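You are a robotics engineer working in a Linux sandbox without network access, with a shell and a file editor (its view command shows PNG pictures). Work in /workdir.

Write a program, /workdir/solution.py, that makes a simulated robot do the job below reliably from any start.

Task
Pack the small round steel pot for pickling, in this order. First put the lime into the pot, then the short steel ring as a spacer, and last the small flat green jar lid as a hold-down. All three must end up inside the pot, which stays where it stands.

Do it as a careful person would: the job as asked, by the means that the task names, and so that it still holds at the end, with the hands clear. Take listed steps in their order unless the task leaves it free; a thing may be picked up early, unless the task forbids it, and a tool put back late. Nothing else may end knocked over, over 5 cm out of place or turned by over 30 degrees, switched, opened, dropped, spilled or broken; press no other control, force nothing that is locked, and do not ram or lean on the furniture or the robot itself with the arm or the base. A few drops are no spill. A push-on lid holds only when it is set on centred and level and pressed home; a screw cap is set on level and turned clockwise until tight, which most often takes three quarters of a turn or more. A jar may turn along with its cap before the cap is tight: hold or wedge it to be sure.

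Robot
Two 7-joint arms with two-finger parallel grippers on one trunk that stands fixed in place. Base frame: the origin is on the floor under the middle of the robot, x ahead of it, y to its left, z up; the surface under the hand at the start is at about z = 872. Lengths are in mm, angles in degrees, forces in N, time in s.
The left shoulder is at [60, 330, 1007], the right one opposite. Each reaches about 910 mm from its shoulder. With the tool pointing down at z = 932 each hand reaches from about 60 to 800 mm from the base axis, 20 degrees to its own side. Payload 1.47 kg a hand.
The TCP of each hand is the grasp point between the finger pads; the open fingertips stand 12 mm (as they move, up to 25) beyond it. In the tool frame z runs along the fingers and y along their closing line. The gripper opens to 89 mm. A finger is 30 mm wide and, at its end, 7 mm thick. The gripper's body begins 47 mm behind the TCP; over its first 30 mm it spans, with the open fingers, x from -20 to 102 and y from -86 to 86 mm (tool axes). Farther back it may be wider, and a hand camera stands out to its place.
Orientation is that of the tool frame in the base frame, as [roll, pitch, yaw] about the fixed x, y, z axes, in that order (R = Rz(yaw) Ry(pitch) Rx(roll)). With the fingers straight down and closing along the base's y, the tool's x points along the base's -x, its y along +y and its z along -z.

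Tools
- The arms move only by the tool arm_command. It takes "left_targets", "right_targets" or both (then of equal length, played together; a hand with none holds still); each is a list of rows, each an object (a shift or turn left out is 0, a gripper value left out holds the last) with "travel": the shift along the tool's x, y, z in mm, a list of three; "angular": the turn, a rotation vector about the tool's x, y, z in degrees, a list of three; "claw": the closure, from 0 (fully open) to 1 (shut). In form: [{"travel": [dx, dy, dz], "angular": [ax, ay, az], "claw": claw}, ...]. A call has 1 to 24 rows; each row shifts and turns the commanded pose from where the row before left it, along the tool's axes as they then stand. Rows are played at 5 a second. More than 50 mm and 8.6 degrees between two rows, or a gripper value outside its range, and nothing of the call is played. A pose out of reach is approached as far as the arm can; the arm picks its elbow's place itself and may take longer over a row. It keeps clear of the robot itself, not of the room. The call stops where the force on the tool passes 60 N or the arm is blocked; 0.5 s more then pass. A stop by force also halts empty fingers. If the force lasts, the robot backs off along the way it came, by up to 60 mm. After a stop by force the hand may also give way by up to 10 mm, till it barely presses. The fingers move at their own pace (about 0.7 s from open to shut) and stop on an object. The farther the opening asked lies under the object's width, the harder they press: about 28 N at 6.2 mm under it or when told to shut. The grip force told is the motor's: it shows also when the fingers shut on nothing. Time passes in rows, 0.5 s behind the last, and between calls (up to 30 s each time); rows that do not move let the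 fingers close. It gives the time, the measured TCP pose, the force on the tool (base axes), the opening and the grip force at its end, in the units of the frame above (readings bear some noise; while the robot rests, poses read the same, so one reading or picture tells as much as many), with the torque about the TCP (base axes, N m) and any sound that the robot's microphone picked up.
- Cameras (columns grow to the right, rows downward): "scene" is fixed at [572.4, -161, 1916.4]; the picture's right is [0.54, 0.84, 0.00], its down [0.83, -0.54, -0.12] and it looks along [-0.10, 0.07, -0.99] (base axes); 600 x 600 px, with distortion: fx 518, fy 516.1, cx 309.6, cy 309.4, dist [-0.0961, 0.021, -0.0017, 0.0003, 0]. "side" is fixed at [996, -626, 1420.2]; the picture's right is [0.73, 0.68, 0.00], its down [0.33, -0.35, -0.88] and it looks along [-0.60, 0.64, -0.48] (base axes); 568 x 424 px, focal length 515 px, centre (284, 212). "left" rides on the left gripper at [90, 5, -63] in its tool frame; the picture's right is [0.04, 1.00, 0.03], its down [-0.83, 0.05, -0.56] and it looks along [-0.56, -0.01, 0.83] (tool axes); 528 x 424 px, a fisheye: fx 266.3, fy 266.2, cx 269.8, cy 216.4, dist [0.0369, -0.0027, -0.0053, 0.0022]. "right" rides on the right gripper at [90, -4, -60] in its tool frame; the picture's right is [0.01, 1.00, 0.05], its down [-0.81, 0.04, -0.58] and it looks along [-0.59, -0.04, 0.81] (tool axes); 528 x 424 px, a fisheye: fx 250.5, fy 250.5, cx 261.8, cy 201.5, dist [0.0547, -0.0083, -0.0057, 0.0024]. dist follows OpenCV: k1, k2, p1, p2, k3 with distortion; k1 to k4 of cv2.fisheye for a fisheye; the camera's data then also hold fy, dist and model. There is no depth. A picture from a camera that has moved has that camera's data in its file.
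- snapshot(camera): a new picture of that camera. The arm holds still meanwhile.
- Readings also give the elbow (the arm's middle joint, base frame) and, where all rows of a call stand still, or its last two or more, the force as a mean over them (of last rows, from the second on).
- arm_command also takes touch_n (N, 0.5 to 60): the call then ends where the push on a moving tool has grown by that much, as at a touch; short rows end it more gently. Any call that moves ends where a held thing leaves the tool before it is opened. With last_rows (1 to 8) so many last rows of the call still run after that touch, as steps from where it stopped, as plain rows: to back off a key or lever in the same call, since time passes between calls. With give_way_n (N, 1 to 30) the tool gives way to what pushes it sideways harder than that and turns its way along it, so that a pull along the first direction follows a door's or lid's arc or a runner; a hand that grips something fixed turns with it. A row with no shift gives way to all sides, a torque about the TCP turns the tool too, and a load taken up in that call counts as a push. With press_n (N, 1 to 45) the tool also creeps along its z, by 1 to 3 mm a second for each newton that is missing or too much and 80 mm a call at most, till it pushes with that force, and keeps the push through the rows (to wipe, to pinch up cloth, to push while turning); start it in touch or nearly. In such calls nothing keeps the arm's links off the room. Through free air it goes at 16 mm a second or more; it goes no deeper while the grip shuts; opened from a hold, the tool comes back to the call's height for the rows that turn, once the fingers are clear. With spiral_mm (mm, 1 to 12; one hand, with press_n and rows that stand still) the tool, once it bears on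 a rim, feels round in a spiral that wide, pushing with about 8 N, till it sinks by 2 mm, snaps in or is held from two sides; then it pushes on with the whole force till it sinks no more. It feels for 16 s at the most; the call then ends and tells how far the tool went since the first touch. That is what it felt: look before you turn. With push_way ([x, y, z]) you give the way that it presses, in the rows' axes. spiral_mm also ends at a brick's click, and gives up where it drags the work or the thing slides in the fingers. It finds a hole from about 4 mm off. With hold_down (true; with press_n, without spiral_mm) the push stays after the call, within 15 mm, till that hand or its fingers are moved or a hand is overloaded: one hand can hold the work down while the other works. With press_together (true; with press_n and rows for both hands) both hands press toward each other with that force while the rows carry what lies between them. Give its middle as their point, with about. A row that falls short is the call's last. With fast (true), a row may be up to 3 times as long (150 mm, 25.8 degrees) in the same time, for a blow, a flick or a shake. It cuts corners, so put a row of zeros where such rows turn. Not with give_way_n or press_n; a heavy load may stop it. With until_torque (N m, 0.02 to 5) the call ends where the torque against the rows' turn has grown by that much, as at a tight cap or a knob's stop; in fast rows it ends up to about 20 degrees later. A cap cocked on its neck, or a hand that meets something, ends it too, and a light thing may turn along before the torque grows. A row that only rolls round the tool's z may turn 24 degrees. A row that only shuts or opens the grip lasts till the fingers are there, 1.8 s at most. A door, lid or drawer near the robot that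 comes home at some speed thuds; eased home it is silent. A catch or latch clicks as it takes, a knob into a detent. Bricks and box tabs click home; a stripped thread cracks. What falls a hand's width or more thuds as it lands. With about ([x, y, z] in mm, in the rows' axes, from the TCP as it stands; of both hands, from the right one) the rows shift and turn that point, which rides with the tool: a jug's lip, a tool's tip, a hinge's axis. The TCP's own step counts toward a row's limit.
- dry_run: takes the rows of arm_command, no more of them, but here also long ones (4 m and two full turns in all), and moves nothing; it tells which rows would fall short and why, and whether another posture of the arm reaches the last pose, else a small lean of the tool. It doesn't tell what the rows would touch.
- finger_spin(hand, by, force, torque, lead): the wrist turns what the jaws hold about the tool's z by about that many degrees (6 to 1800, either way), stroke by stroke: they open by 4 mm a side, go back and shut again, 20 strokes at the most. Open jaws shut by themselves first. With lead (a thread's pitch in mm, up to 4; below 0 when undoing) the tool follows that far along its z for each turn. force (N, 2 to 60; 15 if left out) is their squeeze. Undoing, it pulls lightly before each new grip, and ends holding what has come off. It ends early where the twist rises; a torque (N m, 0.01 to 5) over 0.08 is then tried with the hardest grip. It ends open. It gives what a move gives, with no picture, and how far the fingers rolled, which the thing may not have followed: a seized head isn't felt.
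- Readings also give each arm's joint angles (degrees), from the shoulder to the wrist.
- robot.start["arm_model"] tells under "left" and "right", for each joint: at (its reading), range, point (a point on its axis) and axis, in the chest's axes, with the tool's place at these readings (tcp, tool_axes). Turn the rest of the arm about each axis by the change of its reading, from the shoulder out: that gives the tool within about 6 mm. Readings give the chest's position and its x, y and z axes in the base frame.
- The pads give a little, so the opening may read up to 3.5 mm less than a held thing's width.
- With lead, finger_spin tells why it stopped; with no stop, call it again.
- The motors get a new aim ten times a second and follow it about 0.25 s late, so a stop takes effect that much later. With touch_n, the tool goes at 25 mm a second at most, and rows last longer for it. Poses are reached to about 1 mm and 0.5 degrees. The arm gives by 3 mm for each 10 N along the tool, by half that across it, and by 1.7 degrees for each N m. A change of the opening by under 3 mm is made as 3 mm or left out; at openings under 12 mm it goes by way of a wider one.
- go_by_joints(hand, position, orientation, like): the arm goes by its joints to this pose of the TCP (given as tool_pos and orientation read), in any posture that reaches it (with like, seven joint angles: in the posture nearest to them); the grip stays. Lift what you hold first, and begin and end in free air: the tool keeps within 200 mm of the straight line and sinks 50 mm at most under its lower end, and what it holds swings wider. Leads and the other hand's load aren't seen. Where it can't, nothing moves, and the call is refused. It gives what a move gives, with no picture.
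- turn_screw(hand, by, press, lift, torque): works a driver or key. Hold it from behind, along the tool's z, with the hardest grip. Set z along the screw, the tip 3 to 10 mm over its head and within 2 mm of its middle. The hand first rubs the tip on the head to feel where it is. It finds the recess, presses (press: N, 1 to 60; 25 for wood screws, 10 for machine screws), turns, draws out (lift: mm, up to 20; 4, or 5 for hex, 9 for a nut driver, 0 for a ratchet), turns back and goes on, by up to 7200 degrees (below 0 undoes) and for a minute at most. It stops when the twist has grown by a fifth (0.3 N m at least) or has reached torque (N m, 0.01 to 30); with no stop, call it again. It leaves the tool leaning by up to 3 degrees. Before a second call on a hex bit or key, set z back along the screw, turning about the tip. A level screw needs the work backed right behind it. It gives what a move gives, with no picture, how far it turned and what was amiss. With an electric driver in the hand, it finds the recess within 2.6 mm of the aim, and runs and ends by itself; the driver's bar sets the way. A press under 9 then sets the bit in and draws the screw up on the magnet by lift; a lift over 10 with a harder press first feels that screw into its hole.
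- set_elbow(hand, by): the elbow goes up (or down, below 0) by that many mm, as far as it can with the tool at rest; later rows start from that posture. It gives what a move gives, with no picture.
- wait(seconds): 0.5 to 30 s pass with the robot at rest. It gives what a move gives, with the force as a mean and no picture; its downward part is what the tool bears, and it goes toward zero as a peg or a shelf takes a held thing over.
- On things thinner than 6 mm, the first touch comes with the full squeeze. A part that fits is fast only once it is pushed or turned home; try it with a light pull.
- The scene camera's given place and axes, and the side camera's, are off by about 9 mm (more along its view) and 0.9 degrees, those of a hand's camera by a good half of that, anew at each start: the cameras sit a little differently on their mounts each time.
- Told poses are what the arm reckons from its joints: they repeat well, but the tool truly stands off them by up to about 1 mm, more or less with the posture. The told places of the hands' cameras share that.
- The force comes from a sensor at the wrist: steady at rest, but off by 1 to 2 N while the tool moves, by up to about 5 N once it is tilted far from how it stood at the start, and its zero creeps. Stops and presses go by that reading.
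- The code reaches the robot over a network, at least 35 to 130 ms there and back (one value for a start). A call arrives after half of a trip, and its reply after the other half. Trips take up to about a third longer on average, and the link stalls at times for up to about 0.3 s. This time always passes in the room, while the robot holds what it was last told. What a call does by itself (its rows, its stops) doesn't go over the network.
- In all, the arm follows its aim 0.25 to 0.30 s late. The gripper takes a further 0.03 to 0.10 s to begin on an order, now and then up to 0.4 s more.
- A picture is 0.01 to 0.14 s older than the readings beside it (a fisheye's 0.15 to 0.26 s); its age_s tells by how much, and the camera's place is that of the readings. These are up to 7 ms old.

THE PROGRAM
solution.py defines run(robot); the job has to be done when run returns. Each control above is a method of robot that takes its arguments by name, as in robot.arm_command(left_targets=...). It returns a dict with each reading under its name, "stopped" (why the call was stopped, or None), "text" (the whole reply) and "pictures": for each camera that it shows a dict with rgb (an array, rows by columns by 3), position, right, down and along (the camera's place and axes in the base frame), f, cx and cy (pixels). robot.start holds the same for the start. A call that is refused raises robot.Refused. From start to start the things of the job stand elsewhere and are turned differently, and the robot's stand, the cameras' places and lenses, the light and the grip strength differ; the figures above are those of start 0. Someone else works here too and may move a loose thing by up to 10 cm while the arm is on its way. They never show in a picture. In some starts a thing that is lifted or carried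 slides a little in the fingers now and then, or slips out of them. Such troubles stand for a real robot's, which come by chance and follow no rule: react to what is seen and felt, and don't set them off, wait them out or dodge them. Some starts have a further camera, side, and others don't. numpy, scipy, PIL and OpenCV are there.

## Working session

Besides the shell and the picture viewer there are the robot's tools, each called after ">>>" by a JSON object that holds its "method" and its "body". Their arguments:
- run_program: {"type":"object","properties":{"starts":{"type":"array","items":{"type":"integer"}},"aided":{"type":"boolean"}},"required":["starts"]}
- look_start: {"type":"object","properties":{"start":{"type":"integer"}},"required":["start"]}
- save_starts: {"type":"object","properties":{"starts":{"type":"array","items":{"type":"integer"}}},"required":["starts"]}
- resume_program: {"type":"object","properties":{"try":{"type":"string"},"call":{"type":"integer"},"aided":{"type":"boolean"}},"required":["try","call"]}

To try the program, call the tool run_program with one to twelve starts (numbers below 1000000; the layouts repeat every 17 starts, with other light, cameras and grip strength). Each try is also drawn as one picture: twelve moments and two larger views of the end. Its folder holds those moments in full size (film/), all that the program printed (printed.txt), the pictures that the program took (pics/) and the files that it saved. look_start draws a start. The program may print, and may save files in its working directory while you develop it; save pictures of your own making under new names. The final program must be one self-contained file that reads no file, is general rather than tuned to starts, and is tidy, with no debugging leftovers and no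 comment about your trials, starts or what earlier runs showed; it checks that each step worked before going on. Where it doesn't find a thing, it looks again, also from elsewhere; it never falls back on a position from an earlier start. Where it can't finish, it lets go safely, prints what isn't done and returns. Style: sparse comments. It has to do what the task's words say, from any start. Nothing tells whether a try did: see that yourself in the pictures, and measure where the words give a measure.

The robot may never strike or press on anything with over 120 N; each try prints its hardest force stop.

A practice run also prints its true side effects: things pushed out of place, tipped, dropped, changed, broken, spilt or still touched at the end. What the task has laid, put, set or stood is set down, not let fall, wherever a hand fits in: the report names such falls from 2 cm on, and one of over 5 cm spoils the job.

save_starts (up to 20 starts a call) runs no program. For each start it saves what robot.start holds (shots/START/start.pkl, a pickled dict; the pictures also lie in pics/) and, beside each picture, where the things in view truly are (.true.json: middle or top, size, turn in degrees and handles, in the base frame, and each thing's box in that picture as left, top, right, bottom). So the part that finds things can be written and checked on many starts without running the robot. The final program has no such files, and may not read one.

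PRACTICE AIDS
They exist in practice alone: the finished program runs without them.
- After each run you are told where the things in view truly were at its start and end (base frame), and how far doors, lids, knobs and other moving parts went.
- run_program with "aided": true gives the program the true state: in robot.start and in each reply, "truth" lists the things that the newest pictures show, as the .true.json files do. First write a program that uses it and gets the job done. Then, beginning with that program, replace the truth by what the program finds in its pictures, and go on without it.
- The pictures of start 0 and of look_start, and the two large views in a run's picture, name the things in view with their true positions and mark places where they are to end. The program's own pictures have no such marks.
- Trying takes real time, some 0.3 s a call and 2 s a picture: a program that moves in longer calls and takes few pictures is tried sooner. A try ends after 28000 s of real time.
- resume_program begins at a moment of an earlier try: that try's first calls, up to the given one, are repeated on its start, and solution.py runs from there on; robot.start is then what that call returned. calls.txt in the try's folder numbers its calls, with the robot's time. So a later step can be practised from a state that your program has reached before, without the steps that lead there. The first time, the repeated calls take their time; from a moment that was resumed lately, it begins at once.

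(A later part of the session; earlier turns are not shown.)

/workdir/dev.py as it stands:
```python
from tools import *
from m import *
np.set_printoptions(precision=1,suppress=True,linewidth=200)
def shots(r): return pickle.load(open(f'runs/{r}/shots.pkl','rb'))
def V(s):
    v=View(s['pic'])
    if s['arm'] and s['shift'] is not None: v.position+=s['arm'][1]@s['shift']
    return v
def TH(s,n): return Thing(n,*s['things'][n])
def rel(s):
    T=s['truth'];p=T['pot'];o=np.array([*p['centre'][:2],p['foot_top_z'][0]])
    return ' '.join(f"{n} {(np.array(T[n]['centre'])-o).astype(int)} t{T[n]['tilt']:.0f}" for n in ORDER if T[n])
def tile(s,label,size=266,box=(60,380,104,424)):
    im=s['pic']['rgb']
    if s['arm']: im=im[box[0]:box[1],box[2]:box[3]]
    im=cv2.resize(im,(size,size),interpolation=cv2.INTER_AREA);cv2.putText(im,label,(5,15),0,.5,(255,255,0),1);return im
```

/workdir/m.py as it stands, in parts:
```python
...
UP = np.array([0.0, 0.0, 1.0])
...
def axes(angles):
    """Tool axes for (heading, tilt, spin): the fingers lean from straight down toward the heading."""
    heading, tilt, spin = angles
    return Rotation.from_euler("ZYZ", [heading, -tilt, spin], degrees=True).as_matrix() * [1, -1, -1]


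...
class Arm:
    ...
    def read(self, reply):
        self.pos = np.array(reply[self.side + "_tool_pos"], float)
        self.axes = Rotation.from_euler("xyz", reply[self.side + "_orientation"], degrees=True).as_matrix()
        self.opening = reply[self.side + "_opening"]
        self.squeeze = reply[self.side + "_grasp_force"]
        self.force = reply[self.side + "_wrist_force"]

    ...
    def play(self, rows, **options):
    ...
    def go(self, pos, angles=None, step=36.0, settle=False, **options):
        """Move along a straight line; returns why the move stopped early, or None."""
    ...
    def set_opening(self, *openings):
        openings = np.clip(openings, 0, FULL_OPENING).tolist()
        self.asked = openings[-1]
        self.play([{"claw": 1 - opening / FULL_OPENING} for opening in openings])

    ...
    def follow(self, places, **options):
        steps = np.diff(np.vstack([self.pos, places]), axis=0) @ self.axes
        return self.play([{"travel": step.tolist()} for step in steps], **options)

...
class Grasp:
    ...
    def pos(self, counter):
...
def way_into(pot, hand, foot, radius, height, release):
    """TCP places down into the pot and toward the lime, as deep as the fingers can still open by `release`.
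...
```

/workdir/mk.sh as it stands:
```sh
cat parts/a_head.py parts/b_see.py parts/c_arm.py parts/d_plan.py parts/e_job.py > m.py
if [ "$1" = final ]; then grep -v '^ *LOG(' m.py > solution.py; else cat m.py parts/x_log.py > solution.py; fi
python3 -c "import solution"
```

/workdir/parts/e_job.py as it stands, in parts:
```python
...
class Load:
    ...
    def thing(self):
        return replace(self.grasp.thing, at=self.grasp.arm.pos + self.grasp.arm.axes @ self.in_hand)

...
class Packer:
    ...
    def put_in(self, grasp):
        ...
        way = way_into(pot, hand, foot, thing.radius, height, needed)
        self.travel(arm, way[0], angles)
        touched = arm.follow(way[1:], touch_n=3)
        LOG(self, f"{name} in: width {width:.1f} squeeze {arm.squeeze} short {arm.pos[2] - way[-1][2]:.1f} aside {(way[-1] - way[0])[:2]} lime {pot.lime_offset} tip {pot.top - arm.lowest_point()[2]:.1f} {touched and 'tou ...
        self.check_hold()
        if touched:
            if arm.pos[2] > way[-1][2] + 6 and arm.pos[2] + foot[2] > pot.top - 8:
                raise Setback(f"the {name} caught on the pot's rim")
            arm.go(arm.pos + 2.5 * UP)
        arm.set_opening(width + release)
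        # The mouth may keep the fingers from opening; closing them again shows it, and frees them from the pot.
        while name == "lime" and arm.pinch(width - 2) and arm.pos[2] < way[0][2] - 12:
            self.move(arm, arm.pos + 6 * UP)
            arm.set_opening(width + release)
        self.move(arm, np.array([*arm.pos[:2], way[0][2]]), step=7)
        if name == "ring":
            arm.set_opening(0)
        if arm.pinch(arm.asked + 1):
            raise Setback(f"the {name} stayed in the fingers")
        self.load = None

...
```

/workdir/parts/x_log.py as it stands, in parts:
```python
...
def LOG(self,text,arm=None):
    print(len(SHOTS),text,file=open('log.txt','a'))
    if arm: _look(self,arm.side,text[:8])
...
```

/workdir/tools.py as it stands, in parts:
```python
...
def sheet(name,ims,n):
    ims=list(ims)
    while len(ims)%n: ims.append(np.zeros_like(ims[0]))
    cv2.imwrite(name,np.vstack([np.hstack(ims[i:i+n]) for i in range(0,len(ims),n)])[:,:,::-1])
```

>>> {"method": "run_program", "body": {"starts": [124,134,136,138,139,141,142,143,144,145,146,147]}}

```text
start 124: the program ran to its end; ended at 192 s after 113 calls; force stops 0; side effects: none; picture: runs/033_start124/film.png
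truly, at the start (base frame, mm): lime middle [382.0, -119.0, 906.0], turned 147.0 degrees; steel grease pot middle [574.0, -69.0, 928.0], turned 129.0 degrees; biscuit ring middle [430.0, 57.0, 900.0], turned 90.0 degrees; jar lid middle [800.0, -109.0, 891.0], turned 105.0 degrees; soap pump middle [415.0, 364.0, 1046.0], slid to -0.0 (shut 0.0, open 16.0); hand soap dispenser middle [406.0, 358.0, 951.0], turned 141.0 degrees
truly, at the end (base frame, mm): lime middle [568.0, -72.0, 910.0], turned 166.0 degrees; steel grease pot middle [574.0, -70.0, 928.0], turned 129.0 degrees; biscuit ring middle [561.0, -70.0, 919.0], turned 57.0 degrees; jar lid middle [555.0, -62.0, 937.0], turned 106.0 degrees; soap pump middle [415.0, 364.0, 1046.0], slid to -0.0 (shut 0.0, open 16.0); hand soap dispenser middle [406.0, 358.0, 951.0], turned 141.0 degrees; waffle maker plug middle [325.0, 618.0, 968.0], turned 96.0 degrees; waffle maker cord middle [404.0, 603.0, 898.0]; waffle maker lid middle [600.0, 541.0, 975.0], turned to -0.0 degrees (shut 0.0, open 100.0)
truly, parts that move: soap pump slides from 0 (shut) to 16 (open) mm: -0 at the start, -0 to -0 on the way, -0 at the end; waffle maker lid turns from 0 (shut) to 100 (open) degrees: -0 at the start, -0 to -0 on the way, -0 at the end; disposal button slides from 0 (shut) to 5 (open) mm: -0 at the start, -0 to -0 on the way, -0 at the end

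start 134: the program ran to its end; ended at 204 s after 119 calls; force stops 0; side effects: none; picture: runs/033_start134/film.png
truly, at the start (base frame, mm): lime middle [349.0, -51.0, 879.0], turned 49.0 degrees; steel grease pot middle [589.0, -40.0, 901.0], turned -140.0 degrees; biscuit ring middle [701.0, 102.0, 873.0], turned -70.0 degrees; jar lid middle [788.0, 6.0, 864.0], turned 99.0 degrees; soap pump middle [475.0, 421.0, 1015.0], slid to -0.0 (shut 0.0, open 15.0); hand soap dispenser middle [466.0, 427.0, 923.0], turned 75.0 degrees
truly, at the end (base frame, mm): lime middle [596.0, -51.0, 883.0], turned -9.0 degrees; steel grease pot middle [589.0, -41.0, 901.0], turned -140.0 degrees; biscuit ring middle [596.0, -47.0, 899.0], turned -81.0 degrees; jar lid middle [581.0, -26.0, 913.0], turned 89.0 degrees; soap pump middle [475.0, 421.0, 1015.0], slid to -0.0 (shut 0.0, open 15.0); hand soap dispenser middle [466.0, 427.0, 923.0], turned 75.0 degrees; waffle maker plug middle [377.0, 724.0, 940.0], turned 92.0 degrees
truly, parts that move: soap pump slides from 0 (shut) to 15 (open) mm: -0 at the start, -0 to -0 on the way, -0 at the end; disposal button slides from 0 (shut) to 5 (open) mm: -0 at the start, -0 to -0 on the way, -0 at the end; salad spinner crank turns from 0 (shut) to 360 (open) degrees: -0 at the start, -0 to -0 on the way, -0 at the end; salad spinner basket turns from 0 (shut) to 360 (open) degrees: -0 at the start, -0 to -0 on the way, -0 at the end

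start 136: the program ran to its end; ended at 198 s after 116 calls; force stops 0; side effects: none; picture: runs/033_start136/film.png
truly, at the start (base frame, mm): lime middle [363.0, -244.0, 892.0], turned -124.0 degrees; steel grease pot middle [614.0, -190.0, 914.0], turned -153.0 degrees; biscuit ring middle [698.0, 124.0, 887.0], turned 166.0 degrees; jar lid middle [782.0, -72.0, 878.0], turned 75.0 degrees; soap pump middle [431.0, 401.0, 1029.0], slid to -0.0 (shut 0.0, open 15.0); hand soap dispenser middle [420.0, 404.0, 937.0], turned 92.0 degrees
truly, at the end (base frame, mm): lime middle [612.0, -206.0, 896.0], turned -163.0 degrees; steel grease pot middle [613.0, -191.0, 914.0], turned -154.0 degrees; biscuit ring middle [621.0, -180.0, 905.0], turned 156.0 degrees; jar lid middle [583.0, -185.0, 907.0], turned 73.0 degrees; soap pump middle [431.0, 401.0, 1029.0], slid to -0.0 (shut 0.0, open 15.0); hand soap dispenser middle [420.0, 404.0, 937.0], turned 92.0 degrees; waffle maker plug middle [353.0, 642.0, 953.0], turned 93.0 degrees
truly, parts that move: soap pump slides from 0 (shut) to 15 (open) mm: -0 at the start, -0 to -0 on the way, -0 at the end; disposal button slides from 0 (shut) to 5 (open) mm: -0 at the start, -0 to -0 on the way, -0 at the end; salad spinner crank turns from 0 (shut) to 360 (open) degrees: 0 at the start, 0 to 0 on the way, 0 at the end; salad spinner basket turns from 0 (shut) to 360 (open) degrees: -0 at the start, -0 to -0 on the way, -0 at the end; waffle maker lid turns from 0 (shut) to 100 (open) degrees: -0 at the start, -0 to -0 on the way, -0 at the end

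start 138: the program ran to its end; ended at 208 s after 116 calls; force stops 0; side effects: none; picture: runs/033_start138/film.png
truly, at the start (base frame, mm): lime middle [792.0, 83.0, 1005.0], turned -146.0 degrees; steel grease pot middle [595.0, 110.0, 1030.0], turned -92.0 degrees; biscuit ring middle [478.0, 224.0, 999.0], turned 112.0 degrees; jar lid middle [914.0, 148.0, 989.0], turned 78.0 degrees; dishwasher program dial middle [371.0, 257.0, 863.0], turned to 0.0 degrees (shut 0.0, open 240.0)
truly, at the end (base frame, mm): lime middle [593.0, 108.0, 1011.0], turned -105.0 degrees; steel grease pot middle [595.0, 111.0, 1030.0], turned -93.0 degrees; biscuit ring middle [592.0, 108.0, 1005.0], turned 107.0 degrees; jar lid middle [604.0, 130.0, 1033.0], turned 105.0 degrees; soap pump middle [523.0, 741.0, 1160.0], slid to -0.0 (shut 0.0, open 17.0)
truly, parts that move: dishwasher program dial turns from 0 (shut) to 240 (open) degrees: 0 at the start, 0 to 0 on the way, 0 at the end; soap pump slides from 0 (shut) to 17 (open) mm: -0 at the start, -0 to -0 on the way, -0 at the end; disposal button slides from 0 (shut) to 5 (open) mm: -0 at the start, -0 to -0 on the way, -0 at the end; salad spinner crank turns from 0 (shut) to 360 (open) degrees: -0 at the start, -0 to -0 on the way, -0 at the end

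start 139: the program ran to its end; ended at 269 s after 155 calls; force stops 0; side effects: none; picture: runs/033_start139/film.png
truly, at the start (base frame, mm): lime middle [578.0, 35.0, 881.0], turned -50.0 degrees; steel grease pot middle [608.0, -97.0, 903.0], turned 90.0 degrees; biscuit ring middle [478.0, 167.0, 876.0], turned -176.0 degrees; jar lid middle [780.0, -37.0, 867.0], turned 75.0 degrees; soap pump middle [427.0, 481.0, 1016.0], slid to -0.0 (shut 0.0, open 15.0); hand soap dispenser middle [419.0, 487.0, 925.0], turned 76.0 degrees
truly, at the end (base frame, mm): lime middle [617.0, -92.0, 886.0], turned -5.0 degrees; steel grease pot middle [608.0, -97.0, 903.0], turned 89.0 degrees; biscuit ring middle [617.0, -93.0, 907.0], turned 165.0 degrees; jar lid middle [602.0, -101.0, 926.0], turned 76.0 degrees; soap pump middle [427.0, 481.0, 1016.0], slid to -0.0 (shut 0.0, open 15.0); hand soap dispenser middle [419.0, 487.0, 925.0], turned 76.0 degrees; waffle maker plug middle [376.0, 692.0, 941.0], turned 91.0 degrees
truly, parts that move: soap pump slides from 0 (shut) to 15 (open) mm: -0 at the start, -0 to -0 on the way, -0 at the end; disposal button slides from 0 (shut) to 5 (open) mm: -0 at the start, -0 to -0 on the way, -0 at the end; waffle maker lid turns from 0 (shut) to 100 (open) degrees: -0 at the start, -0 to -0 on the way, -0 at the end; salad spinner crank turns from 0 (shut) to 360 (open) degrees: 0 at the start, 0 to 0 on the way, 0 at the end
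Setback: the grip missed the lid

start 141: the program ran to its end; ended at 194 s after 116 calls; force stops 0; side effects: none; picture: runs/033_start141/film.png
truly, at the start (base frame, mm): lime middle [383.0, -122.0, 906.0], turned 147.0 degrees; steel grease pot middle [574.0, -69.0, 928.0], turned 129.0 degrees; biscuit ring middle [430.0, 57.0, 900.0], turned 90.0 degrees; jar lid middle [800.0, -109.0, 891.0], turned 105.0 degrees; soap pump middle [415.0, 364.0, 1046.0], slid to -0.0 (shut 0.0, open 16.0); hand soap dispenser middle [406.0, 358.0, 951.0], turned 141.0 degrees
truly, at the end (base frame, mm): lime middle [569.0, -60.0, 913.0], turned -70.0 degrees; steel grease pot middle [574.0, -69.0, 928.0], turned 129.0 degrees; biscuit ring middle [563.0, -56.0, 935.0], turned 83.0 degrees; jar lid middle [568.0, -56.0, 956.0], turned 121.0 degrees; soap pump middle [415.0, 364.0, 1046.0], slid to -0.0 (shut 0.0, open 16.0); hand soap dispenser middle [406.0, 358.0, 951.0], turned 141.0 degrees; waffle maker plug middle [325.0, 618.0, 968.0], turned 96.0 degrees; waffle maker cord middle [404.0, 603.0, 898.0]; waffle maker lid middle [600.0, 541.0, 975.0], turned to -0.0 degrees (shut 0.0, open 100.0)
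truly, parts that move: soap pump slides from 0 (shut) to 16 (open) mm: -0 at the start, -0 to -0 on the way, -0 at the end; waffle maker lid turns from 0 (shut) to 100 (open) degrees: -0 at the start, -0 to -0 on the way, -0 at the end; disposal button slides from 0 (shut) to 5 (open) mm: -0 at the start, -0 to -0 on the way, -0 at the end

start 142: the program ran to its end; ended at 201 s after 116 calls; force stops 0; side effects: none; picture: runs/033_start142/film.png
truly, at the start (base frame, mm): lime middle [467.0, -259.0, 885.0], turned 99.0 degrees; steel grease pot middle [612.0, -39.0, 907.0], turned 73.0 degrees; biscuit ring middle [286.0, 153.0, 879.0], turned 66.0 degrees; jar lid middle [728.0, -54.0, 870.0], turned 77.0 degrees; soap pump middle [419.0, 405.0, 1020.0], slid to -0.0 (shut 0.0, open 15.0); hand soap dispenser middle [409.0, 409.0, 929.0], turned 89.0 degrees
truly, at the end (base frame, mm): lime middle [607.0, -29.0, 889.0], turned 173.0 degrees; steel grease pot middle [611.0, -38.0, 907.0], turned 73.0 degrees; biscuit ring middle [607.0, -29.0, 893.0], turned 23.0 degrees; jar lid middle [603.0, -41.0, 918.0], turned 73.0 degrees; soap pump middle [419.0, 405.0, 1020.0], slid to -0.0 (shut 0.0, open 15.0); hand soap dispenser middle [409.0, 409.0, 929.0], turned 89.0 degrees; waffle maker plug middle [327.0, 664.0, 945.0], turned 93.0 degrees
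truly, parts that move: soap pump slides from 0 (shut) to 15 (open) mm: -0 at the start, -0 to -0 on the way, -0 at the end; disposal button slides from 0 (shut) to 5 (open) mm: -0 at the start, -0 to -0 on the way, -0 at the end; cutlery cabinet upper drawer slides from 0 (shut) to 423 (open) mm: 0 at the start, 0 to 0 on the way, 0 at the end

start 143: the program ran to its end; ended at 208 s after 119 calls; force stops 0; side effects: none; picture: runs/033_start143/film.png
truly, at the start (base frame, mm): lime middle [582.0, -298.0, 999.0], turned 93.0 degrees; steel grease pot middle [608.0, -67.0, 1024.0], turned -36.0 degrees; biscuit ring middle [481.0, 119.0, 993.0], turned 135.0 degrees; jar lid middle [924.0, -149.0, 983.0], turned 93.0 degrees; dishwasher program dial middle [409.0, 42.0, 856.0], turned to 0.0 degrees (shut 0.0, open 240.0)
truly, at the end (base frame, mm): lime middle [591.0, -59.0, 1004.0], turned 177.0 degrees; steel grease pot middle [608.0, -67.0, 1024.0], turned -36.0 degrees; biscuit ring middle [590.0, -61.0, 1022.0], turned 179.0 degrees; jar lid middle [608.0, -78.0, 1041.0], turned 89.0 degrees; soap pump middle [610.0, 406.0, 1155.0], slid to -0.0 (shut 0.0, open 17.0); hand soap dispenser middle [598.0, 405.0, 1050.0], turned 113.0 degrees
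truly, parts that move: dishwasher program dial turns from 0 (shut) to 240 (open) degrees: 0 at the start, 0 to 0 on the way, 0 at the end; soap pump slides from 0 (shut) to 17 (open) mm: -0 at the start, -0 to -0 on the way, -0 at the end; dishwasher start button slides from 0 (shut) to 2 (open) mm: -0 at the start, -0 to -0 on the way, -0 at the end; disposal button slides from 0 (shut) to 5 (open) mm: -0 at the start, -0 to -0 on the way, -0 at the end

start 144: the program ran to its end; ended at 236 s after 138 calls; force stops 0; side effects: none; picture: runs/033_start144/film.png
truly, at the start (base frame, mm): lime middle [730.0, -192.0, 910.0], turned 37.0 degrees; steel grease pot middle [565.0, 65.0, 933.0], turned 92.0 degrees; biscuit ring middle [691.0, 163.0, 905.0], turned -3.0 degrees; jar lid middle [811.0, 6.0, 895.0], turned 88.0 degrees; soap pump middle [481.0, 501.0, 1050.0], slid to -0.0 (shut 0.0, open 15.0)
truly, at the end (base frame, mm): lime middle [560.0, 55.0, 914.0], turned -16.0 degrees; steel grease pot middle [566.0, 66.0, 933.0], turned 92.0 degrees; biscuit ring middle [562.0, 59.0, 931.0], turned 20.0 degrees; jar lid middle [566.0, 84.0, 945.0], turned 91.0 degrees; soap pump middle [481.0, 501.0, 1050.0], slid to -0.0 (shut 0.0, open 15.0); hand soap dispenser middle [474.0, 510.0, 955.0], turned 57.0 degrees; waffle maker plug middle [360.0, 713.0, 972.0], turned 95.0 degrees
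truly, parts that move: soap pump slides from 0 (shut) to 15 (open) mm: -0 at the start, -0 to -0 on the way, -0 at the end; disposal button slides from 0 (shut) to 5 (open) mm: -0 at the start, -0 to -0 on the way, -0 at the end; kitchen tap spout turns from -75 (shut) to 12 (open) degrees: 0 at the start, 0 to 0 on the way, 0 at the end; salad spinner crank turns from 0 (shut) to 360 (open) degrees: 0 at the start, 0 to 0 on the way, 0 at the end; salad spinner basket turns from 0 (shut) to 360 (open) degrees: -0 at the start, -0 to -0 on the way, -0 at the end; waffle maker lid turns from 0 (shut) to 100 (open) degrees: -0 at the start, -0 to -0 on the way, -0 at the end
Setback: the lid is no longer where it was seen

start 145: the program ran to its end; ended at 198 s after 117 calls; force stops 0; side effects: none; picture: runs/033_start145/film.png
truly, at the start (base frame, mm): lime middle [454.0, -315.0, 992.0], turned -137.0 degrees; steel grease pot middle [799.0, -66.0, 1016.0], turned 71.0 degrees; biscuit ring middle [685.0, -18.0, 985.0], turned 178.0 degrees; jar lid middle [936.0, -243.0, 975.0], turned 92.0 degrees; soap pump middle [632.0, 232.0, 1146.0], slid to -0.0 (shut 0.0, open 17.0); hand soap dispenser middle [620.0, 235.0, 1041.0], turned 97.0 degrees; dishwasher program dial middle [403.0, -129.0, 849.0], turned to 0.0 degrees (shut 0.0, open 240.0)
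truly, at the end (base frame, mm): lime middle [804.0, -68.0, 996.0], turned -151.0 degrees; steel grease pot middle [798.0, -66.0, 1016.0], turned 72.0 degrees; biscuit ring middle [804.0, -68.0, 993.0], turned 163.0 degrees; jar lid middle [777.0, -65.0, 1017.0], turned 100.0 degrees; waffle maker plug middle [454.0, 555.0, 1060.0], turned 94.0 degrees; soap pump middle [632.0, 232.0, 1146.0], slid to -0.0 (shut 0.0, open 17.0); waffle maker cord middle [540.0, 534.0, 982.0]
truly, parts that move: soap pump slides from 0 (shut) to 17 (open) mm: -0 at the start, -0 to -0 on the way, -0 at the end; dishwasher program dial turns from 0 (shut) to 240 (open) degrees: 0 at the start, 0 to 0 on the way, 0 at the end; disposal button slides from 0 (shut) to 5 (open) mm: -0 at the start, -0 to -0 on the way, -0 at the end

start 146: the program ran to its end; ended at 212 s after 120 calls; force stops 0; side effects: none; picture: runs/033_start146/film.png
truly, at the start (base frame, mm): lime middle [317.0, -176.0, 880.0], turned 120.0 degrees; steel grease pot middle [571.0, -58.0, 902.0], turned 21.0 degrees; biscuit ring middle [398.0, 167.0, 875.0], turned -138.0 degrees; jar lid middle [739.0, 4.0, 866.0], turned 89.0 degrees; soap pump middle [445.0, 514.0, 1016.0], slid to -0.0 (shut 0.0, open 15.0)
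truly, at the end (base frame, mm): lime middle [571.0, -45.0, 884.0], turned -171.0 degrees; steel grease pot middle [572.0, -58.0, 902.0], turned 21.0 degrees; biscuit ring middle [569.0, -47.0, 900.0], turned -133.0 degrees; jar lid middle [558.0, -54.0, 918.0], turned 80.0 degrees; soap pump middle [445.0, 514.0, 1016.0], slid to -0.0 (shut 0.0, open 15.0); hand soap dispenser middle [435.0, 510.0, 924.0], turned 130.0 degrees; waffle maker plug middle [333.0, 728.0, 941.0], turned 92.0 degrees
truly, parts that move: soap pump slides from 0 (shut) to 15 (open) mm: -0 at the start, -0 to -0 on the way, -0 at the end; disposal button slides from 0 (shut) to 5 (open) mm: -0 at the start, -0 to -0 on the way, -0 at the end; salad spinner basket turns from 0 (shut) to 360 (open) degrees: -0 at the start, -0 to -0 on the way, -0 at the end

start 147: the program ran to its end; ended at 197 s after 116 calls; force stops 0; side effects: none; picture: runs/033_start147/film.png
truly, at the start (base frame, mm): lime middle [556.0, 46.0, 875.0], turned 84.0 degrees; steel grease pot middle [579.0, -61.0, 897.0], turned -90.0 degrees; biscuit ring middle [418.0, 113.0, 870.0], turned 47.0 degrees; jar lid middle [847.0, 0.0, 861.0], turned 88.0 degrees
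truly, at the end (base frame, mm): lime middle [581.0, -75.0, 881.0], turned 40.0 degrees; steel grease pot middle [579.0, -61.0, 897.0], turned -90.0 degrees; biscuit ring middle [582.0, -71.0, 909.0], turned 14.0 degrees; jar lid middle [577.0, -57.0, 927.0], turned 89.0 degrees; soap pump middle [634.0, 554.0, 1009.0], slid to -0.0 (shut 0.0, open 15.0)
truly, parts that move: soap pump slides from 0 (shut) to 15 (open) mm: -0 at the start, -0 to -0 on the way, -0 at the end; disposal button slides from 0 (shut) to 5 (open) mm: -0 at the start, -0 to -0 on the way, -0 at the end; dishwasher program dial turns from 0 (shut) to 240 (open) degrees: 0 at the start, 0 to 0 on the way, 0 at the end
```

```bash
cd /workdir && for s in 139 144; do sed -n '/ lid /,$p' runs/033_start$s/log.txt | cut -c1-80; done; cat > fin.py <<'E'
from dev import *
import sys,glob
ims=[]
for r in sorted(glob.glob(f'runs/{sys.argv[1]}_start*'),key=lambda r:int(r.split('start')[1])):
    S=shots(r[5:]);P=[s for s in S if s['tag'].endswith('inspect pot')]
    ims.append(tile(P[-1],r.split('start')[1],176,(100,300,225,425)))
for n in sys.argv[2:]:
    for i,s in enumerate(shots(f'{sys.argv[1]}_start{n}')):
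        if s['tag']=='2 hover': print(n,i,s['things']['lid']);ims.append(tile(s,f'{n} {i}',176))
sheet('v/a.png',ims,8)
E
python3 fin.py 033 139 144
```

```text
31 lid right turn 0 tilt 18 merit 13
32 touch -1.5
37 lid right turn 0 tilt 0 merit 13
38 touch 0.1
38 grip 60.1 19.3
40 held lid 0.99 [4. 2. 3.]
40 lid in: width 60.1 squeeze 19.8 short 0.7 aside [1. 0.] lime [10.8  4.8 -0. ]
43 changed 0.69
31 lid left turn 0 tilt 30 merit 9
37 lid left turn 0 tilt 8 merit 16
38 touch -1.2
38 grip 61.4 17.5
40 held lid 0.99 [1.  0.  4.5]
40 lid in: width 61.4 squeeze 16.7 short 0.4 aside [ 0. -1.] lime [ -2.4 -12.   
43 changed 0.72
139 31 (array([778.1, -34.6, 874.2]), np.float64(29.55266939063853))
139 37 (array([701.3, -70.8, 873. ]), np.float64(29.625048080364554))
144 31 (array([814.6,   9.6, 900.5]), np.float64(30.663758118187214))
144 37 (array([726.5,  23.2, 900.7]), np.float64(30.587087518181928))
```

View /workdir/v/a.png

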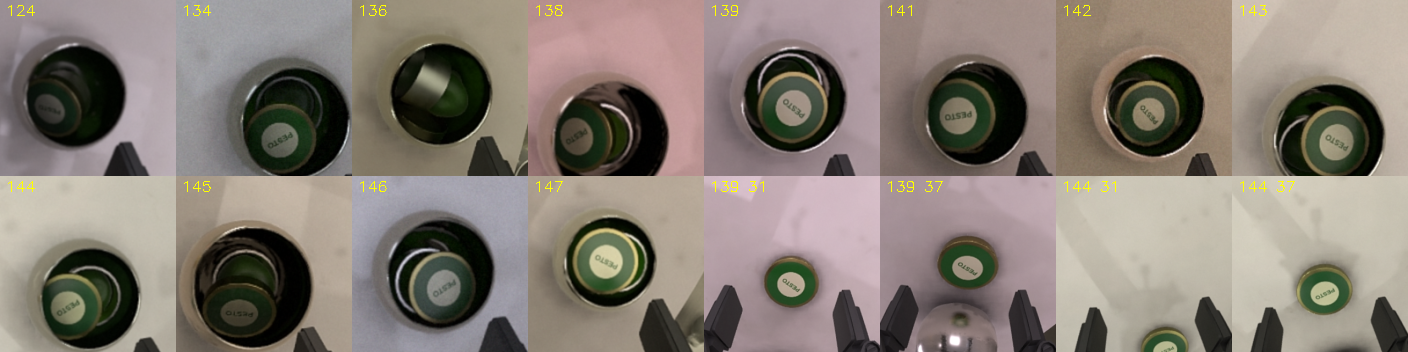

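```bash
cd /workdir && cp parts/e_job.py v/e_job_033.py && python3 - <<'E'
p='parts/e_job.py';s=open(p).read()
s=s.replace("""            arm.go(arm.pos + 2.5 * UP)
        arm.set_opening(width + release)
""","""            arm.go(arm.pos + 2.5 * UP)
        if name == "ring":  # it is round the lime by now: draw both to the middle, where the lid will come down
            central = way_into(replace(pot, lime_offset=None), hand, foot, thing.radius, height, needed)[-1]
            arm.go(np.array([*central[:2], arm.pos[2]]), step=2, touch_n=3)
            LOG(self, f"centred {(arm.pos - way[0])[:2]} {(central - way[0])[:2]}")
        self.let_go(arm, name, release, way[0][2])

    def let_go(self, arm, name, release, clear_height):
        width = arm.opening
        arm.set_opening(width + release)
""")
s=s.replace("arm.pos[2] < way[0][2] - 12","arm.pos[2] < clear_height - 12").replace("np.array([*arm.pos[:2], way[0][2]])","np.array([*arm.pos[:2], clear_height])")
open(p,'w').write(s)
E
sh mk.sh
```

```text
(no output)
```

>>> {"method": "run_program", "body": {"starts": [122,125,136,137,148,149,160,162]}}

```text
start 122: the program ran to its end; ended at 202 s after 117 calls; force stops 0; side effects: none; picture: runs/034_start122/film.png
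truly, at the start (base frame, mm): lime middle [578.0, 32.0, 881.0], turned -50.0 degrees; steel grease pot middle [608.0, -97.0, 903.0], turned 90.0 degrees; biscuit ring middle [478.0, 167.0, 876.0], turned -176.0 degrees; jar lid middle [780.0, -37.0, 867.0], turned 75.0 degrees; soap pump middle [427.0, 481.0, 1016.0], slid to -0.0 (shut 0.0, open 15.0); hand soap dispenser middle [419.0, 487.0, 925.0], turned 76.0 degrees
truly, at the end (base frame, mm): lime middle [614.0, -97.0, 885.0], turned -151.0 degrees; steel grease pot middle [608.0, -96.0, 903.0], turned 90.0 degrees; biscuit ring middle [615.0, -97.0, 883.0], turned 128.0 degrees; jar lid middle [590.0, -92.0, 903.0], turned 83.0 degrees; soap pump middle [427.0, 481.0, 1016.0], slid to -0.0 (shut 0.0, open 15.0); hand soap dispenser middle [419.0, 487.0, 925.0], turned 76.0 degrees; waffle maker plug middle [376.0, 692.0, 941.0], turned 91.0 degrees
truly, parts that move: soap pump slides from 0 (shut) to 15 (open) mm: -0 at the start, -0 to -0 on the way, -0 at the end; disposal button slides from 0 (shut) to 5 (open) mm: -0 at the start, -0 to -0 on the way, -0 at the end; cutlery cabinet upper drawer slides from 0 (shut) to 421 (open) mm: 56.6 at the start, 56.6 to 56.6 on the way, 56.6 at the end; waffle maker lid turns from 0 (shut) to 100 (open) degrees: -0 at the start, -0 to -0 on the way, -0 at the end; salad spinner crank turns from 0 (shut) to 360 (open) degrees: 0 at the start, 0 to 0 on the way, 0 at the end

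start 125: the program ran to its end; ended at 191 s after 109 calls; force stops 0; side effects: none; picture: runs/034_start125/film.png
truly, at the start (base frame, mm): lime middle [465.0, -259.0, 885.0], turned 99.0 degrees; steel grease pot middle [612.0, -39.0, 907.0], turned 73.0 degrees; biscuit ring middle [286.0, 153.0, 879.0], turned 66.0 degrees; jar lid middle [728.0, -54.0, 870.0], turned 77.0 degrees; soap pump middle [419.0, 405.0, 1020.0], slid to -0.0 (shut 0.0, open 15.0); hand soap dispenser middle [409.0, 409.0, 929.0], turned 89.0 degrees
truly, at the end (base frame, mm): lime middle [606.0, -29.0, 891.0], turned -166.0 degrees; steel grease pot middle [611.0, -39.0, 907.0], turned 73.0 degrees; biscuit ring middle [624.0, -44.0, 896.0], turned 51.0 degrees; jar lid middle [578.0, -39.0, 913.0], turned 89.0 degrees; soap pump middle [419.0, 405.0, 1020.0], slid to -0.0 (shut 0.0, open 15.0); hand soap dispenser middle [409.0, 409.0, 929.0], turned 89.0 degrees; waffle maker plug middle [327.0, 664.0, 945.0], turned 93.0 degrees
truly, parts that move: soap pump slides from 0 (shut) to 15 (open) mm: -0 at the start, -0 to -0 on the way, -0 at the end; disposal button slides from 0 (shut) to 5 (open) mm: -0 at the start, -0 to -0 on the way, -0 at the end; cutlery cabinet upper drawer slides from 0 (shut) to 423 (open) mm: 0 at the start, 0 to 0 on the way, 0 at the end; salad spinner crank turns from 0 (shut) to 360 (open) degrees: -0 at the start, -0 to -0 on the way, -0 at the end
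Setback: the ring slipped out

start 136: the program ran to its end; ended at 351 s after 198 calls; force stops 0; side effects: none; picture: runs/034_start136/film.png
truly, at the start (base frame, mm): lime middle [363.0, -244.0, 892.0], turned -124.0 degrees; steel grease pot middle [614.0, -190.0, 914.0], turned -153.0 degrees; biscuit ring middle [698.0, 124.0, 887.0], turned 166.0 degrees; jar lid middle [782.0, -72.0, 878.0], turned 75.0 degrees; soap pump middle [431.0, 401.0, 1029.0], slid to -0.0 (shut 0.0, open 15.0); hand soap dispenser middle [420.0, 404.0, 937.0], turned 92.0 degrees
truly, at the end (base frame, mm): lime middle [622.0, -199.0, 896.0], turned 169.0 degrees; steel grease pot middle [613.0, -190.0, 914.0], turned -155.0 degrees; biscuit ring middle [615.0, -194.0, 909.0], turned -177.0 degrees; jar lid middle [597.0, -182.0, 919.0], turned 84.0 degrees; soap pump middle [431.0, 401.0, 1029.0], slid to -0.0 (shut 0.0, open 15.0); hand soap dispenser middle [420.0, 404.0, 937.0], turned 92.0 degrees; waffle maker plug middle [353.0, 642.0, 953.0], turned 93.0 degrees; waffle maker cord middle [429.0, 622.0, 884.0]; waffle maker lid middle [616.0, 550.0, 959.0], turned to -0.0 degrees (shut 0.0, open 100.0)
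truly, parts that move: soap pump slides from 0 (shut) to 15 (open) mm: -0 at the start, -0 to -0 on the way, -0 at the end; disposal button slides from 0 (shut) to 5 (open) mm: -0 at the start, -0 to -0 on the way, -0 at the end; salad spinner crank turns from 0 (shut) to 360 (open) degrees: 0 at the start, 0 to 0 on the way, 0 at the end; salad spinner basket turns from 0 (shut) to 360 (open) degrees: -0 at the start, -0 to -0 on the way, -0 at the end; waffle maker lid turns from 0 (shut) to 100 (open) degrees: -0 at the start, -0 to -0 on the way, -0 at the end
Setback: the ring stayed in the fingers
Setback: the ring was not found

start 137: the program ran to its end; ended at 255 s after 142 calls; force stops 0; side effects: none; picture: runs/034_start137/film.png
truly, at the start (base frame, mm): lime middle [466.0, -15.0, 892.0], turned 166.0 degrees; steel grease pot middle [711.0, -115.0, 914.0], turned 161.0 degrees; biscuit ring middle [422.0, 127.0, 887.0], turned -173.0 degrees; jar lid middle [819.0, -118.0, 877.0], turned 90.0 degrees; soap pump middle [551.0, 383.0, 1030.0], slid to -0.0 (shut 0.0, open 15.0)
truly, at the end (base frame, mm): lime middle [702.0, -100.0, 900.0], turned -151.0 degrees; steel grease pot middle [710.0, -115.0, 914.0], turned 161.0 degrees; biscuit ring middle [723.0, -117.0, 903.0], turned -122.0 degrees; jar lid middle [687.0, -133.0, 907.0], turned 142.0 degrees; soap pump middle [551.0, 383.0, 1030.0], slid to -0.0 (shut 0.0, open 15.0); hand soap dispenser middle [547.0, 393.0, 937.0], turned 43.0 degrees; waffle maker plug middle [516.0, 672.0, 954.0], turned 84.0 degrees
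truly, parts that move: soap pump slides from 0 (shut) to 15 (open) mm: -0 at the start, -0 to -0 on the way, -0 at the end; dishwasher program dial turns from 0 (shut) to 240 (open) degrees: 0 at the start, 0 to 0 on the way, 0 at the end; disposal button slides from 0 (shut) to 5 (open) mm: -0 at the start, -0 to -0 on the way, -0 at the end; salad spinner crank turns from 0 (shut) to 360 (open) degrees: -0 at the start, -0 to -0 on the way, -0 at the end; salad spinner basket turns from 0 (shut) to 360 (open) degrees: -0 at the start, -0 to -0 on the way, -0 at the end

start 148: the program ran to its end; ended at 211 s after 125 calls; force stops 0; side effects: none; picture: runs/034_start148/film.png
truly, at the start (base frame, mm): lime middle [615.0, -164.0, 867.0], turned -30.0 degrees; steel grease pot middle [721.0, -145.0, 889.0], turned -101.0 degrees; biscuit ring middle [680.0, 86.0, 862.0], turned -28.0 degrees; jar lid middle [847.0, -16.0, 853.0], turned 87.0 degrees
truly, at the end (base frame, mm): lime middle [717.0, -155.0, 871.0], turned 2.0 degrees; steel grease pot middle [723.0, -143.0, 889.0], turned -102.0 degrees; biscuit ring middle [720.0, -147.0, 887.0], turned -36.0 degrees; jar lid middle [733.0, -129.0, 898.0], turned 92.0 degrees
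truly, parts that move: disposal button slides from 0 (shut) to 5 (open) mm: -0 at the start, -0 to -0 on the way, -0 at the end; kitchen tap spout turns from -75 (shut) to 12 (open) degrees: 0 at the start, 0 to 0 on the way, 0 at the end; dishwasher program dial turns from 0 (shut) to 240 (open) degrees: 0 at the start, 0 to 0 on the way, 0 at the end; salad spinner crank turns from 0 (shut) to 360 (open) degrees: -0 at the start, -0 to -0 on the way, -0 at the end; salad spinner basket turns from 0 (shut) to 360 (open) degrees: -0 at the start, -0 to -0 on the way, -0 at the end; soap pump slides from 0 (shut) to 15 (open) mm: -0 at the start, -0 to -0 on the way, -0 at the end

start 149: the program ran to its end; ended at 236 s after 136 calls; force stops 0; side effects: none; picture: runs/034_start149/film.png
truly, at the start (base frame, mm): lime middle [295.0, 22.0, 906.0], turned -123.0 degrees; steel grease pot middle [593.0, -21.0, 928.0], turned 75.0 degrees; biscuit ring middle [646.0, 145.0, 900.0], turned 41.0 degrees; jar lid middle [747.0, -61.0, 891.0], turned 83.0 degrees; soap pump middle [408.0, 491.0, 1045.0], slid to -0.0 (shut 0.0, open 15.0); hand soap dispenser middle [400.0, 484.0, 951.0], turned 149.0 degrees
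truly, at the end (base frame, mm): lime middle [602.0, -16.0, 910.0], turned -22.0 degrees; steel grease pot middle [594.0, -21.0, 928.0], turned 75.0 degrees; biscuit ring middle [602.0, -16.0, 913.0], turned -26.0 degrees; jar lid middle [587.0, -35.0, 934.0], turned 100.0 degrees; soap pump middle [408.0, 491.0, 1045.0], slid to -0.0 (shut 0.0, open 15.0); hand soap dispenser middle [400.0, 484.0, 951.0], turned 149.0 degrees; waffle maker plug middle [343.0, 694.0, 968.0], turned 91.0 degrees
truly, parts that move: soap pump slides from 0 (shut) to 15 (open) mm: -0 at the start, -0 to -0 on the way, -0 at the end; waffle maker lid turns from 0 (shut) to 100 (open) degrees: -0 at the start, -0 to -0 on the way, -0 at the end; disposal button slides from 0 (shut) to 5 (open) mm: -0 at the start, -0 to -0 on the way, -0 at the end; salad spinner basket turns from 0 (shut) to 360 (open) degrees: 0 at the start, 0 to 0 on the way, 0 at the end; salad spinner crank turns from 0 (shut) to 360 (open) degrees: -0 at the start, -0 to -0 on the way, -0 at the end
Setback: the lid is no longer where it was seen

start 160: the program ran to its end; ended at 297 s after 171 calls; force stops 0; side effects: none; picture: runs/034_start160/film.png
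truly, at the start (base frame, mm): lime middle [582.0, -298.0, 999.0], turned 93.0 degrees; steel grease pot middle [608.0, -67.0, 1024.0], turned -36.0 degrees; biscuit ring middle [481.0, 119.0, 993.0], turned 135.0 degrees; jar lid middle [924.0, -149.0, 983.0], turned 93.0 degrees; dishwasher program dial middle [409.0, 42.0, 856.0], turned to 0.0 degrees (shut 0.0, open 240.0); dishwasher start button middle [398.0, -258.0, 849.0], slid to -0.0 (shut 0.0, open 2.0); soap pump middle [610.0, 406.0, 1155.0], slid to -0.0 (shut 0.0, open 17.0)
truly, at the end (base frame, mm): lime middle [616.0, -79.0, 1004.0], turned -168.0 degrees; steel grease pot middle [609.0, -69.0, 1024.0], turned -36.0 degrees; biscuit ring middle [614.0, -81.0, 1022.0], turned 122.0 degrees; jar lid middle [604.0, -76.0, 1044.0], turned 89.0 degrees; soap pump middle [610.0, 406.0, 1155.0], slid to -0.0 (shut 0.0, open 17.0); hand soap dispenser middle [598.0, 405.0, 1050.0], turned 113.0 degrees
truly, parts that move: dishwasher program dial turns from 0 (shut) to 240 (open) degrees: 0 at the start, 0 to 0 on the way, 0 at the end; dishwasher start button slides from 0 (shut) to 2 (open) mm: -0 at the start, -0 to -0 on the way, -0 at the end; soap pump slides from 0 (shut) to 17 (open) mm: -0 at the start, -0 to -0 on the way, -0 at the end; disposal button slides from 0 (shut) to 5 (open) mm: -0 at the start, -0 to -0 on the way, -0 at the end
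Setback: the lid slipped out

start 162: the program ran to its end; ended at 221 s after 123 calls; force stops 0; side effects: none; picture: runs/034_start162/film.png
truly, at the start (base frame, mm): lime middle [456.0, -313.0, 992.0], turned -137.0 degrees; steel grease pot middle [799.0, -66.0, 1016.0], turned 71.0 degrees; biscuit ring middle [685.0, -18.0, 985.0], turned 178.0 degrees; jar lid middle [936.0, -243.0, 975.0], turned 92.0 degrees; soap pump middle [632.0, 232.0, 1146.0], slid to -0.0 (shut 0.0, open 17.0); hand soap dispenser middle [620.0, 235.0, 1041.0], turned 97.0 degrees; dishwasher program dial middle [403.0, -129.0, 849.0], turned to 0.0 degrees (shut 0.0, open 240.0)
truly, at the end (base frame, mm): lime middle [805.0, -73.0, 996.0], turned -163.0 degrees; steel grease pot middle [799.0, -65.0, 1016.0], turned 71.0 degrees; biscuit ring middle [803.0, -77.0, 1015.0], turned 169.0 degrees; jar lid middle [787.0, -78.0, 1035.0], turned 103.0 degrees; waffle maker plug middle [454.0, 555.0, 1060.0], turned 94.0 degrees; soap pump middle [632.0, 232.0, 1146.0], slid to -0.0 (shut 0.0, open 17.0); waffle maker cord middle [540.0, 534.0, 982.0]
truly, parts that move: soap pump slides from 0 (shut) to 17 (open) mm: -0 at the start, -0 to -0 on the way, -0 at the end; dishwasher program dial turns from 0 (shut) to 240 (open) degrees: 0 at the start, 0 to 0 on the way, 0 at the end; disposal button slides from 0 (shut) to 5 (open) mm: -0 at the start, -0 to -0 on the way, -0 at the end
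```

```bash
cd /workdir && grep -H -E "centred" runs/034*/log.txt | cut -c15-80; grep -E "ring|changed" runs/034_start136/log.txt | cut -c1-130; sed -E 's/e \[[^]]*\] \[[^]]*\]//' runs/034_start136/arm.txt | sed -n 49,68p | cut -c1-90; for s in 125 160; do echo $s; grep -B2 -A1 "left the tool" runs/034_start$s/arm.txt | sed -E 's/e \[[^]]*\] \[[^]]*\]//' | cut -c1-70; done;  python3 - <<'E'
from dev import *
S=shots('034_start136');I=[i for i,s in enumerate(S) if s['tag'][0]=='1'];print([(i,S[i]['tag'][2:]) for i in I if i>20])
ims=[tile(S[i],f'{i} '+S[i]['tag'],220,(0,424,52,476)) for i in I if i>20 and S[i]['tag'][2:] in('ring in:','inspect ring','survey','inspect pot')]
sheet('v/a.png',ims[:12],6)
E
```

```text
122/log.txt:22 centred [ 2.6 -9. ] [ 3. -9.]
136/log.txt:22 centred [ 9.8 -6.4] [10. -6.]
136/log.txt:51 centred [ 5.  -8.4] [ 5. -8.]
137/log.txt:24 centred [-7.1  6.9] [-7.  6.]
148/log.txt:24 centred [ -3.3 -13. ] [ -3. -13.]
149/log.txt:22 centred [9.2 3.3] [9. 3.]
160/log.txt:22 centred [  6.1 -13.7] [  6. -14.]
162/log.txt:25 centred [ 8.4 -9.1] [ 8. -9.]
18 ring right turn 0 tilt 18 merit 20
21 ring in: width 9.3 squeeze 27.4 short -1.0 aside [ 9. -8.] lime [ 8.4 -7.2 -0. ] tip 39.3 None
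47 ring right turn 25 tilt 8 merit 12
50 ring in: width 9.3 squeeze 27.9 short 1.5 aside [ 5. -8.] lime [ 3.6 -4.8 -0. ] tip 38.0 touch
53 changed 0.47
62 changed 0.47
120 r [ 594 -174 1024]  9.3 28.1 
122 r [ 592 -175 1006]  9.3 28.0 
127 r [ 599 -180  964]  9.3 27.6 
130 r [ 603 -182  943]  9.3 27.4 
131 r [ 603 -181  944]  9.3 28.1 
132 r [ 603 -181  944]  15.9 0.1 
135 r [ 603 -181 1005]  15.9 0.1 
136 r [ 603 -180 1005]  9.6 27.7 
136 r [ 603 -180 1024]  9.3 28.4 
140 r [ 678  143 1024]  9.3 27.7 
145 r [679 144 941]  9.3 27.8 
148 r [678 141 913]  9.3 27.8 
150 r [678 142 913]  26.1 0.1 
153 r [ 678  142 1024]  26.1 0.0 
156 r [ 299 -420 1250]  26.1 0.0 
157 r [ 300 -419 1251]  88.7 0.1 
161 r [ 596 -239 1036]  88.7 0.0 
163 r [ 574 -155 1035]  88.7 0.0 
169 r [ 715   50 1098]  88.7 0.0 
171 r [ 632  167 1097]  88.7 0.0 
125
120 r [ 583  -79 1016]  7.6 23.9 
122 r [ 630  -50 1016]  7.6 23.8 
123 r [629 -48 995]  0.0 19.5 row 7 (right hand): the held thing left 
125 r [ 629  -49 1017]  0.0 19.5 
160
177 r [ 918 -152 1001]  68.8 16.9 
179 r [ 918 -151 1041]  68.8 17.6 
182 r [ 918 -151 1139]  63.9 0.0 row 7 (right hand): the held thing le
182 r [ 918 -151 1139]  60.8 0.1 
[(21, 'ring in:'), (22, 'survey'), (23, 'inspect pot'), (24, 'inspect pot'), (25, 'inspect ring'), (26, 'inspect ring'), (27, 'survey'), (28, 'inspect ring'), (29, 'inspect ring'), (30, 'overviews'), (31, 'overviews'), (32, 'overviews'), (33, 'overviews'), (34, 'survey'), (35, 'inspect pot'), (36, 'inspect pot'), (37, 'inspect ring'), (38, 'inspect ring'), (39, 'survey'), (40, 'inspect ring'), (41, 'inspect ring'), (42, 'overviews'), (43, 'overviews'), (44, 'overviews'), (45, 'inspect ring'), (46, 'inspect ring'), (47, 'hover'), (48, 'grip 9.3'), (49, 'put_in'), (50, 'ring in:'), (51, 'inspect pot'),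 (52, 'inspect pot')]
```

View /workdir/v/a.png

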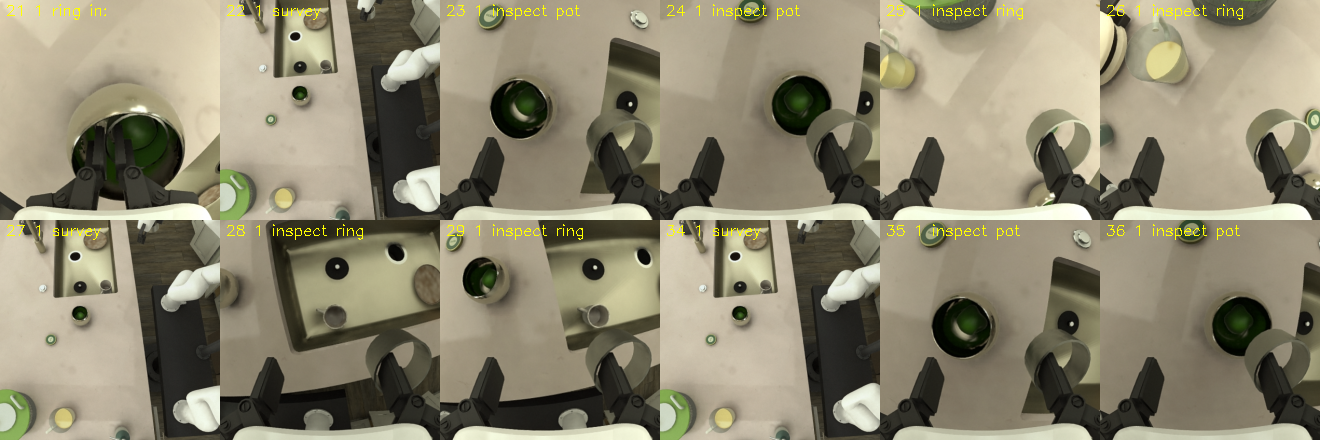

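```bash
cd /workdir && awk '$2>104 && $2<137' runs/034_start136/calls.txt | tr '\n' ';'; python3 - <<'E'
from dev import *
S=shots('034_start136')
ims=[tile(S[i],f'{i} '+S[i]['tag'],300,b) for i,b in ((19,(120,380,140,400)),(25,(170,400,270,500)),(41,(170,400,270,500)),(43,(0,424,52,476)),(44,(0,424,52,476)))]
sheet('v/a.png',ims,5);print(S[21]['things'],S[21]['arm'])
E
grep -h "ring in" runs/*/log.txt | awk '{print $5}' | sort -n | uniq -c | tr '\n' ';' | tr -s ' '
```

```text
59 105.3 s arm_command;60 105.4 s snapshot;61 108.1 s arm_command;62 109.2 s arm_command;63 109.2 s snapshot;64 111.3 s arm_command;65 113.2 s arm_command;66 118.0 s arm_command;67 118.1 s snapshot;68 119.8 s arm_command;69 121.7 s arm_command;70 127.1 s arm_command;71 130.2 s arm_command;72 130.2 s snapshot;73 131.1 s arm_command;74 132.2 s arm_command;75 134.6 s arm_command;76 135.7 s arm_command;77 136.5 s arm_command;{'pot': (array([ 613.8, -190.2,  954.3]), np.float64(39.66248127623406)), 'ring': (array([697.5, 125.5, 899.1]), np.float64(27.17990721182238)), 'lid': (array([778. , -66. , 883.3]), np.float64(29.5))} (array([ 603.1, -182.3,  943.3]), array([[ 0.7,  0.7,  0.2],
       [ 0.7, -0.7,  0.2],
       [ 0.3,  0. , -1. ]]), 9.3)
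 1 3.2; 1 6.4; 1 7.1; 1 7.5; 1 7.7; 8 7.9; 9 8.0; 6 8.1; 1 8.2; 4 8.3; 20 8.4; 2 8.5; 4 8.8; 2 8.9; 1 9.1; 2 9.2; 4 9.3; 2 9.5; 2 9.6; 1 9.7; 1 9.8;
```

View /workdir/v/a.png

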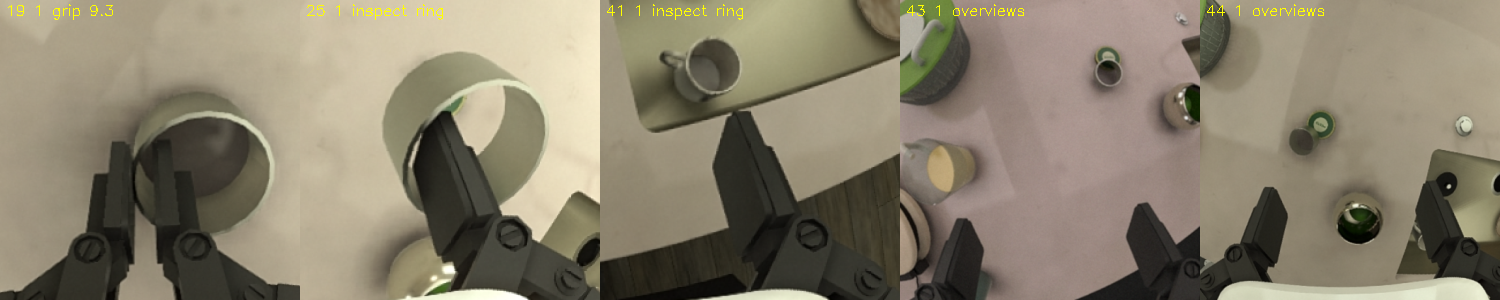

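```bash
cd /workdir && cat > parts/x_exp.py <<'E'

def run(robot):
    np.set_printoptions(precision=1, suppress=True)
    arm=Arm(robot,'right')
    def show(tag):
        T={t['name']:t for t in robot.snapshot(camera='right')['truth']};t=T['biscuit ring']
        print(tag,arm.pos,np.array(t['centre'])-arm.pos,t['tilt'],T['steel grease pot']['centre'],arm.force,arm.opening)
    show('start');p=arm.pos
    def line(v,n,**k): return arm.follow(np.linspace(arm.pos,arm.pos+v,n+1)[1:],**k)
    line(25*UP,4);show('up')
    arm.set_opening(0);arm.set_opening(22);show('regrip')
    print(line(-35*UP,18,touch_n=4));show('press');line(20*UP,4);show('up')
    y=arm.axes[:,1]
    print(line(22*y,12,touch_n=1.5));show('side');line(-10*y,3);show('back')
    v=arm.axes.T@UP*8
    arm.play([{'travel':(s*v).tolist()} for s in (1,-1)*4],fast=True);show('shake')
E
cat m.py parts/x_exp.py > solution.py
```

```text
(no output)
```

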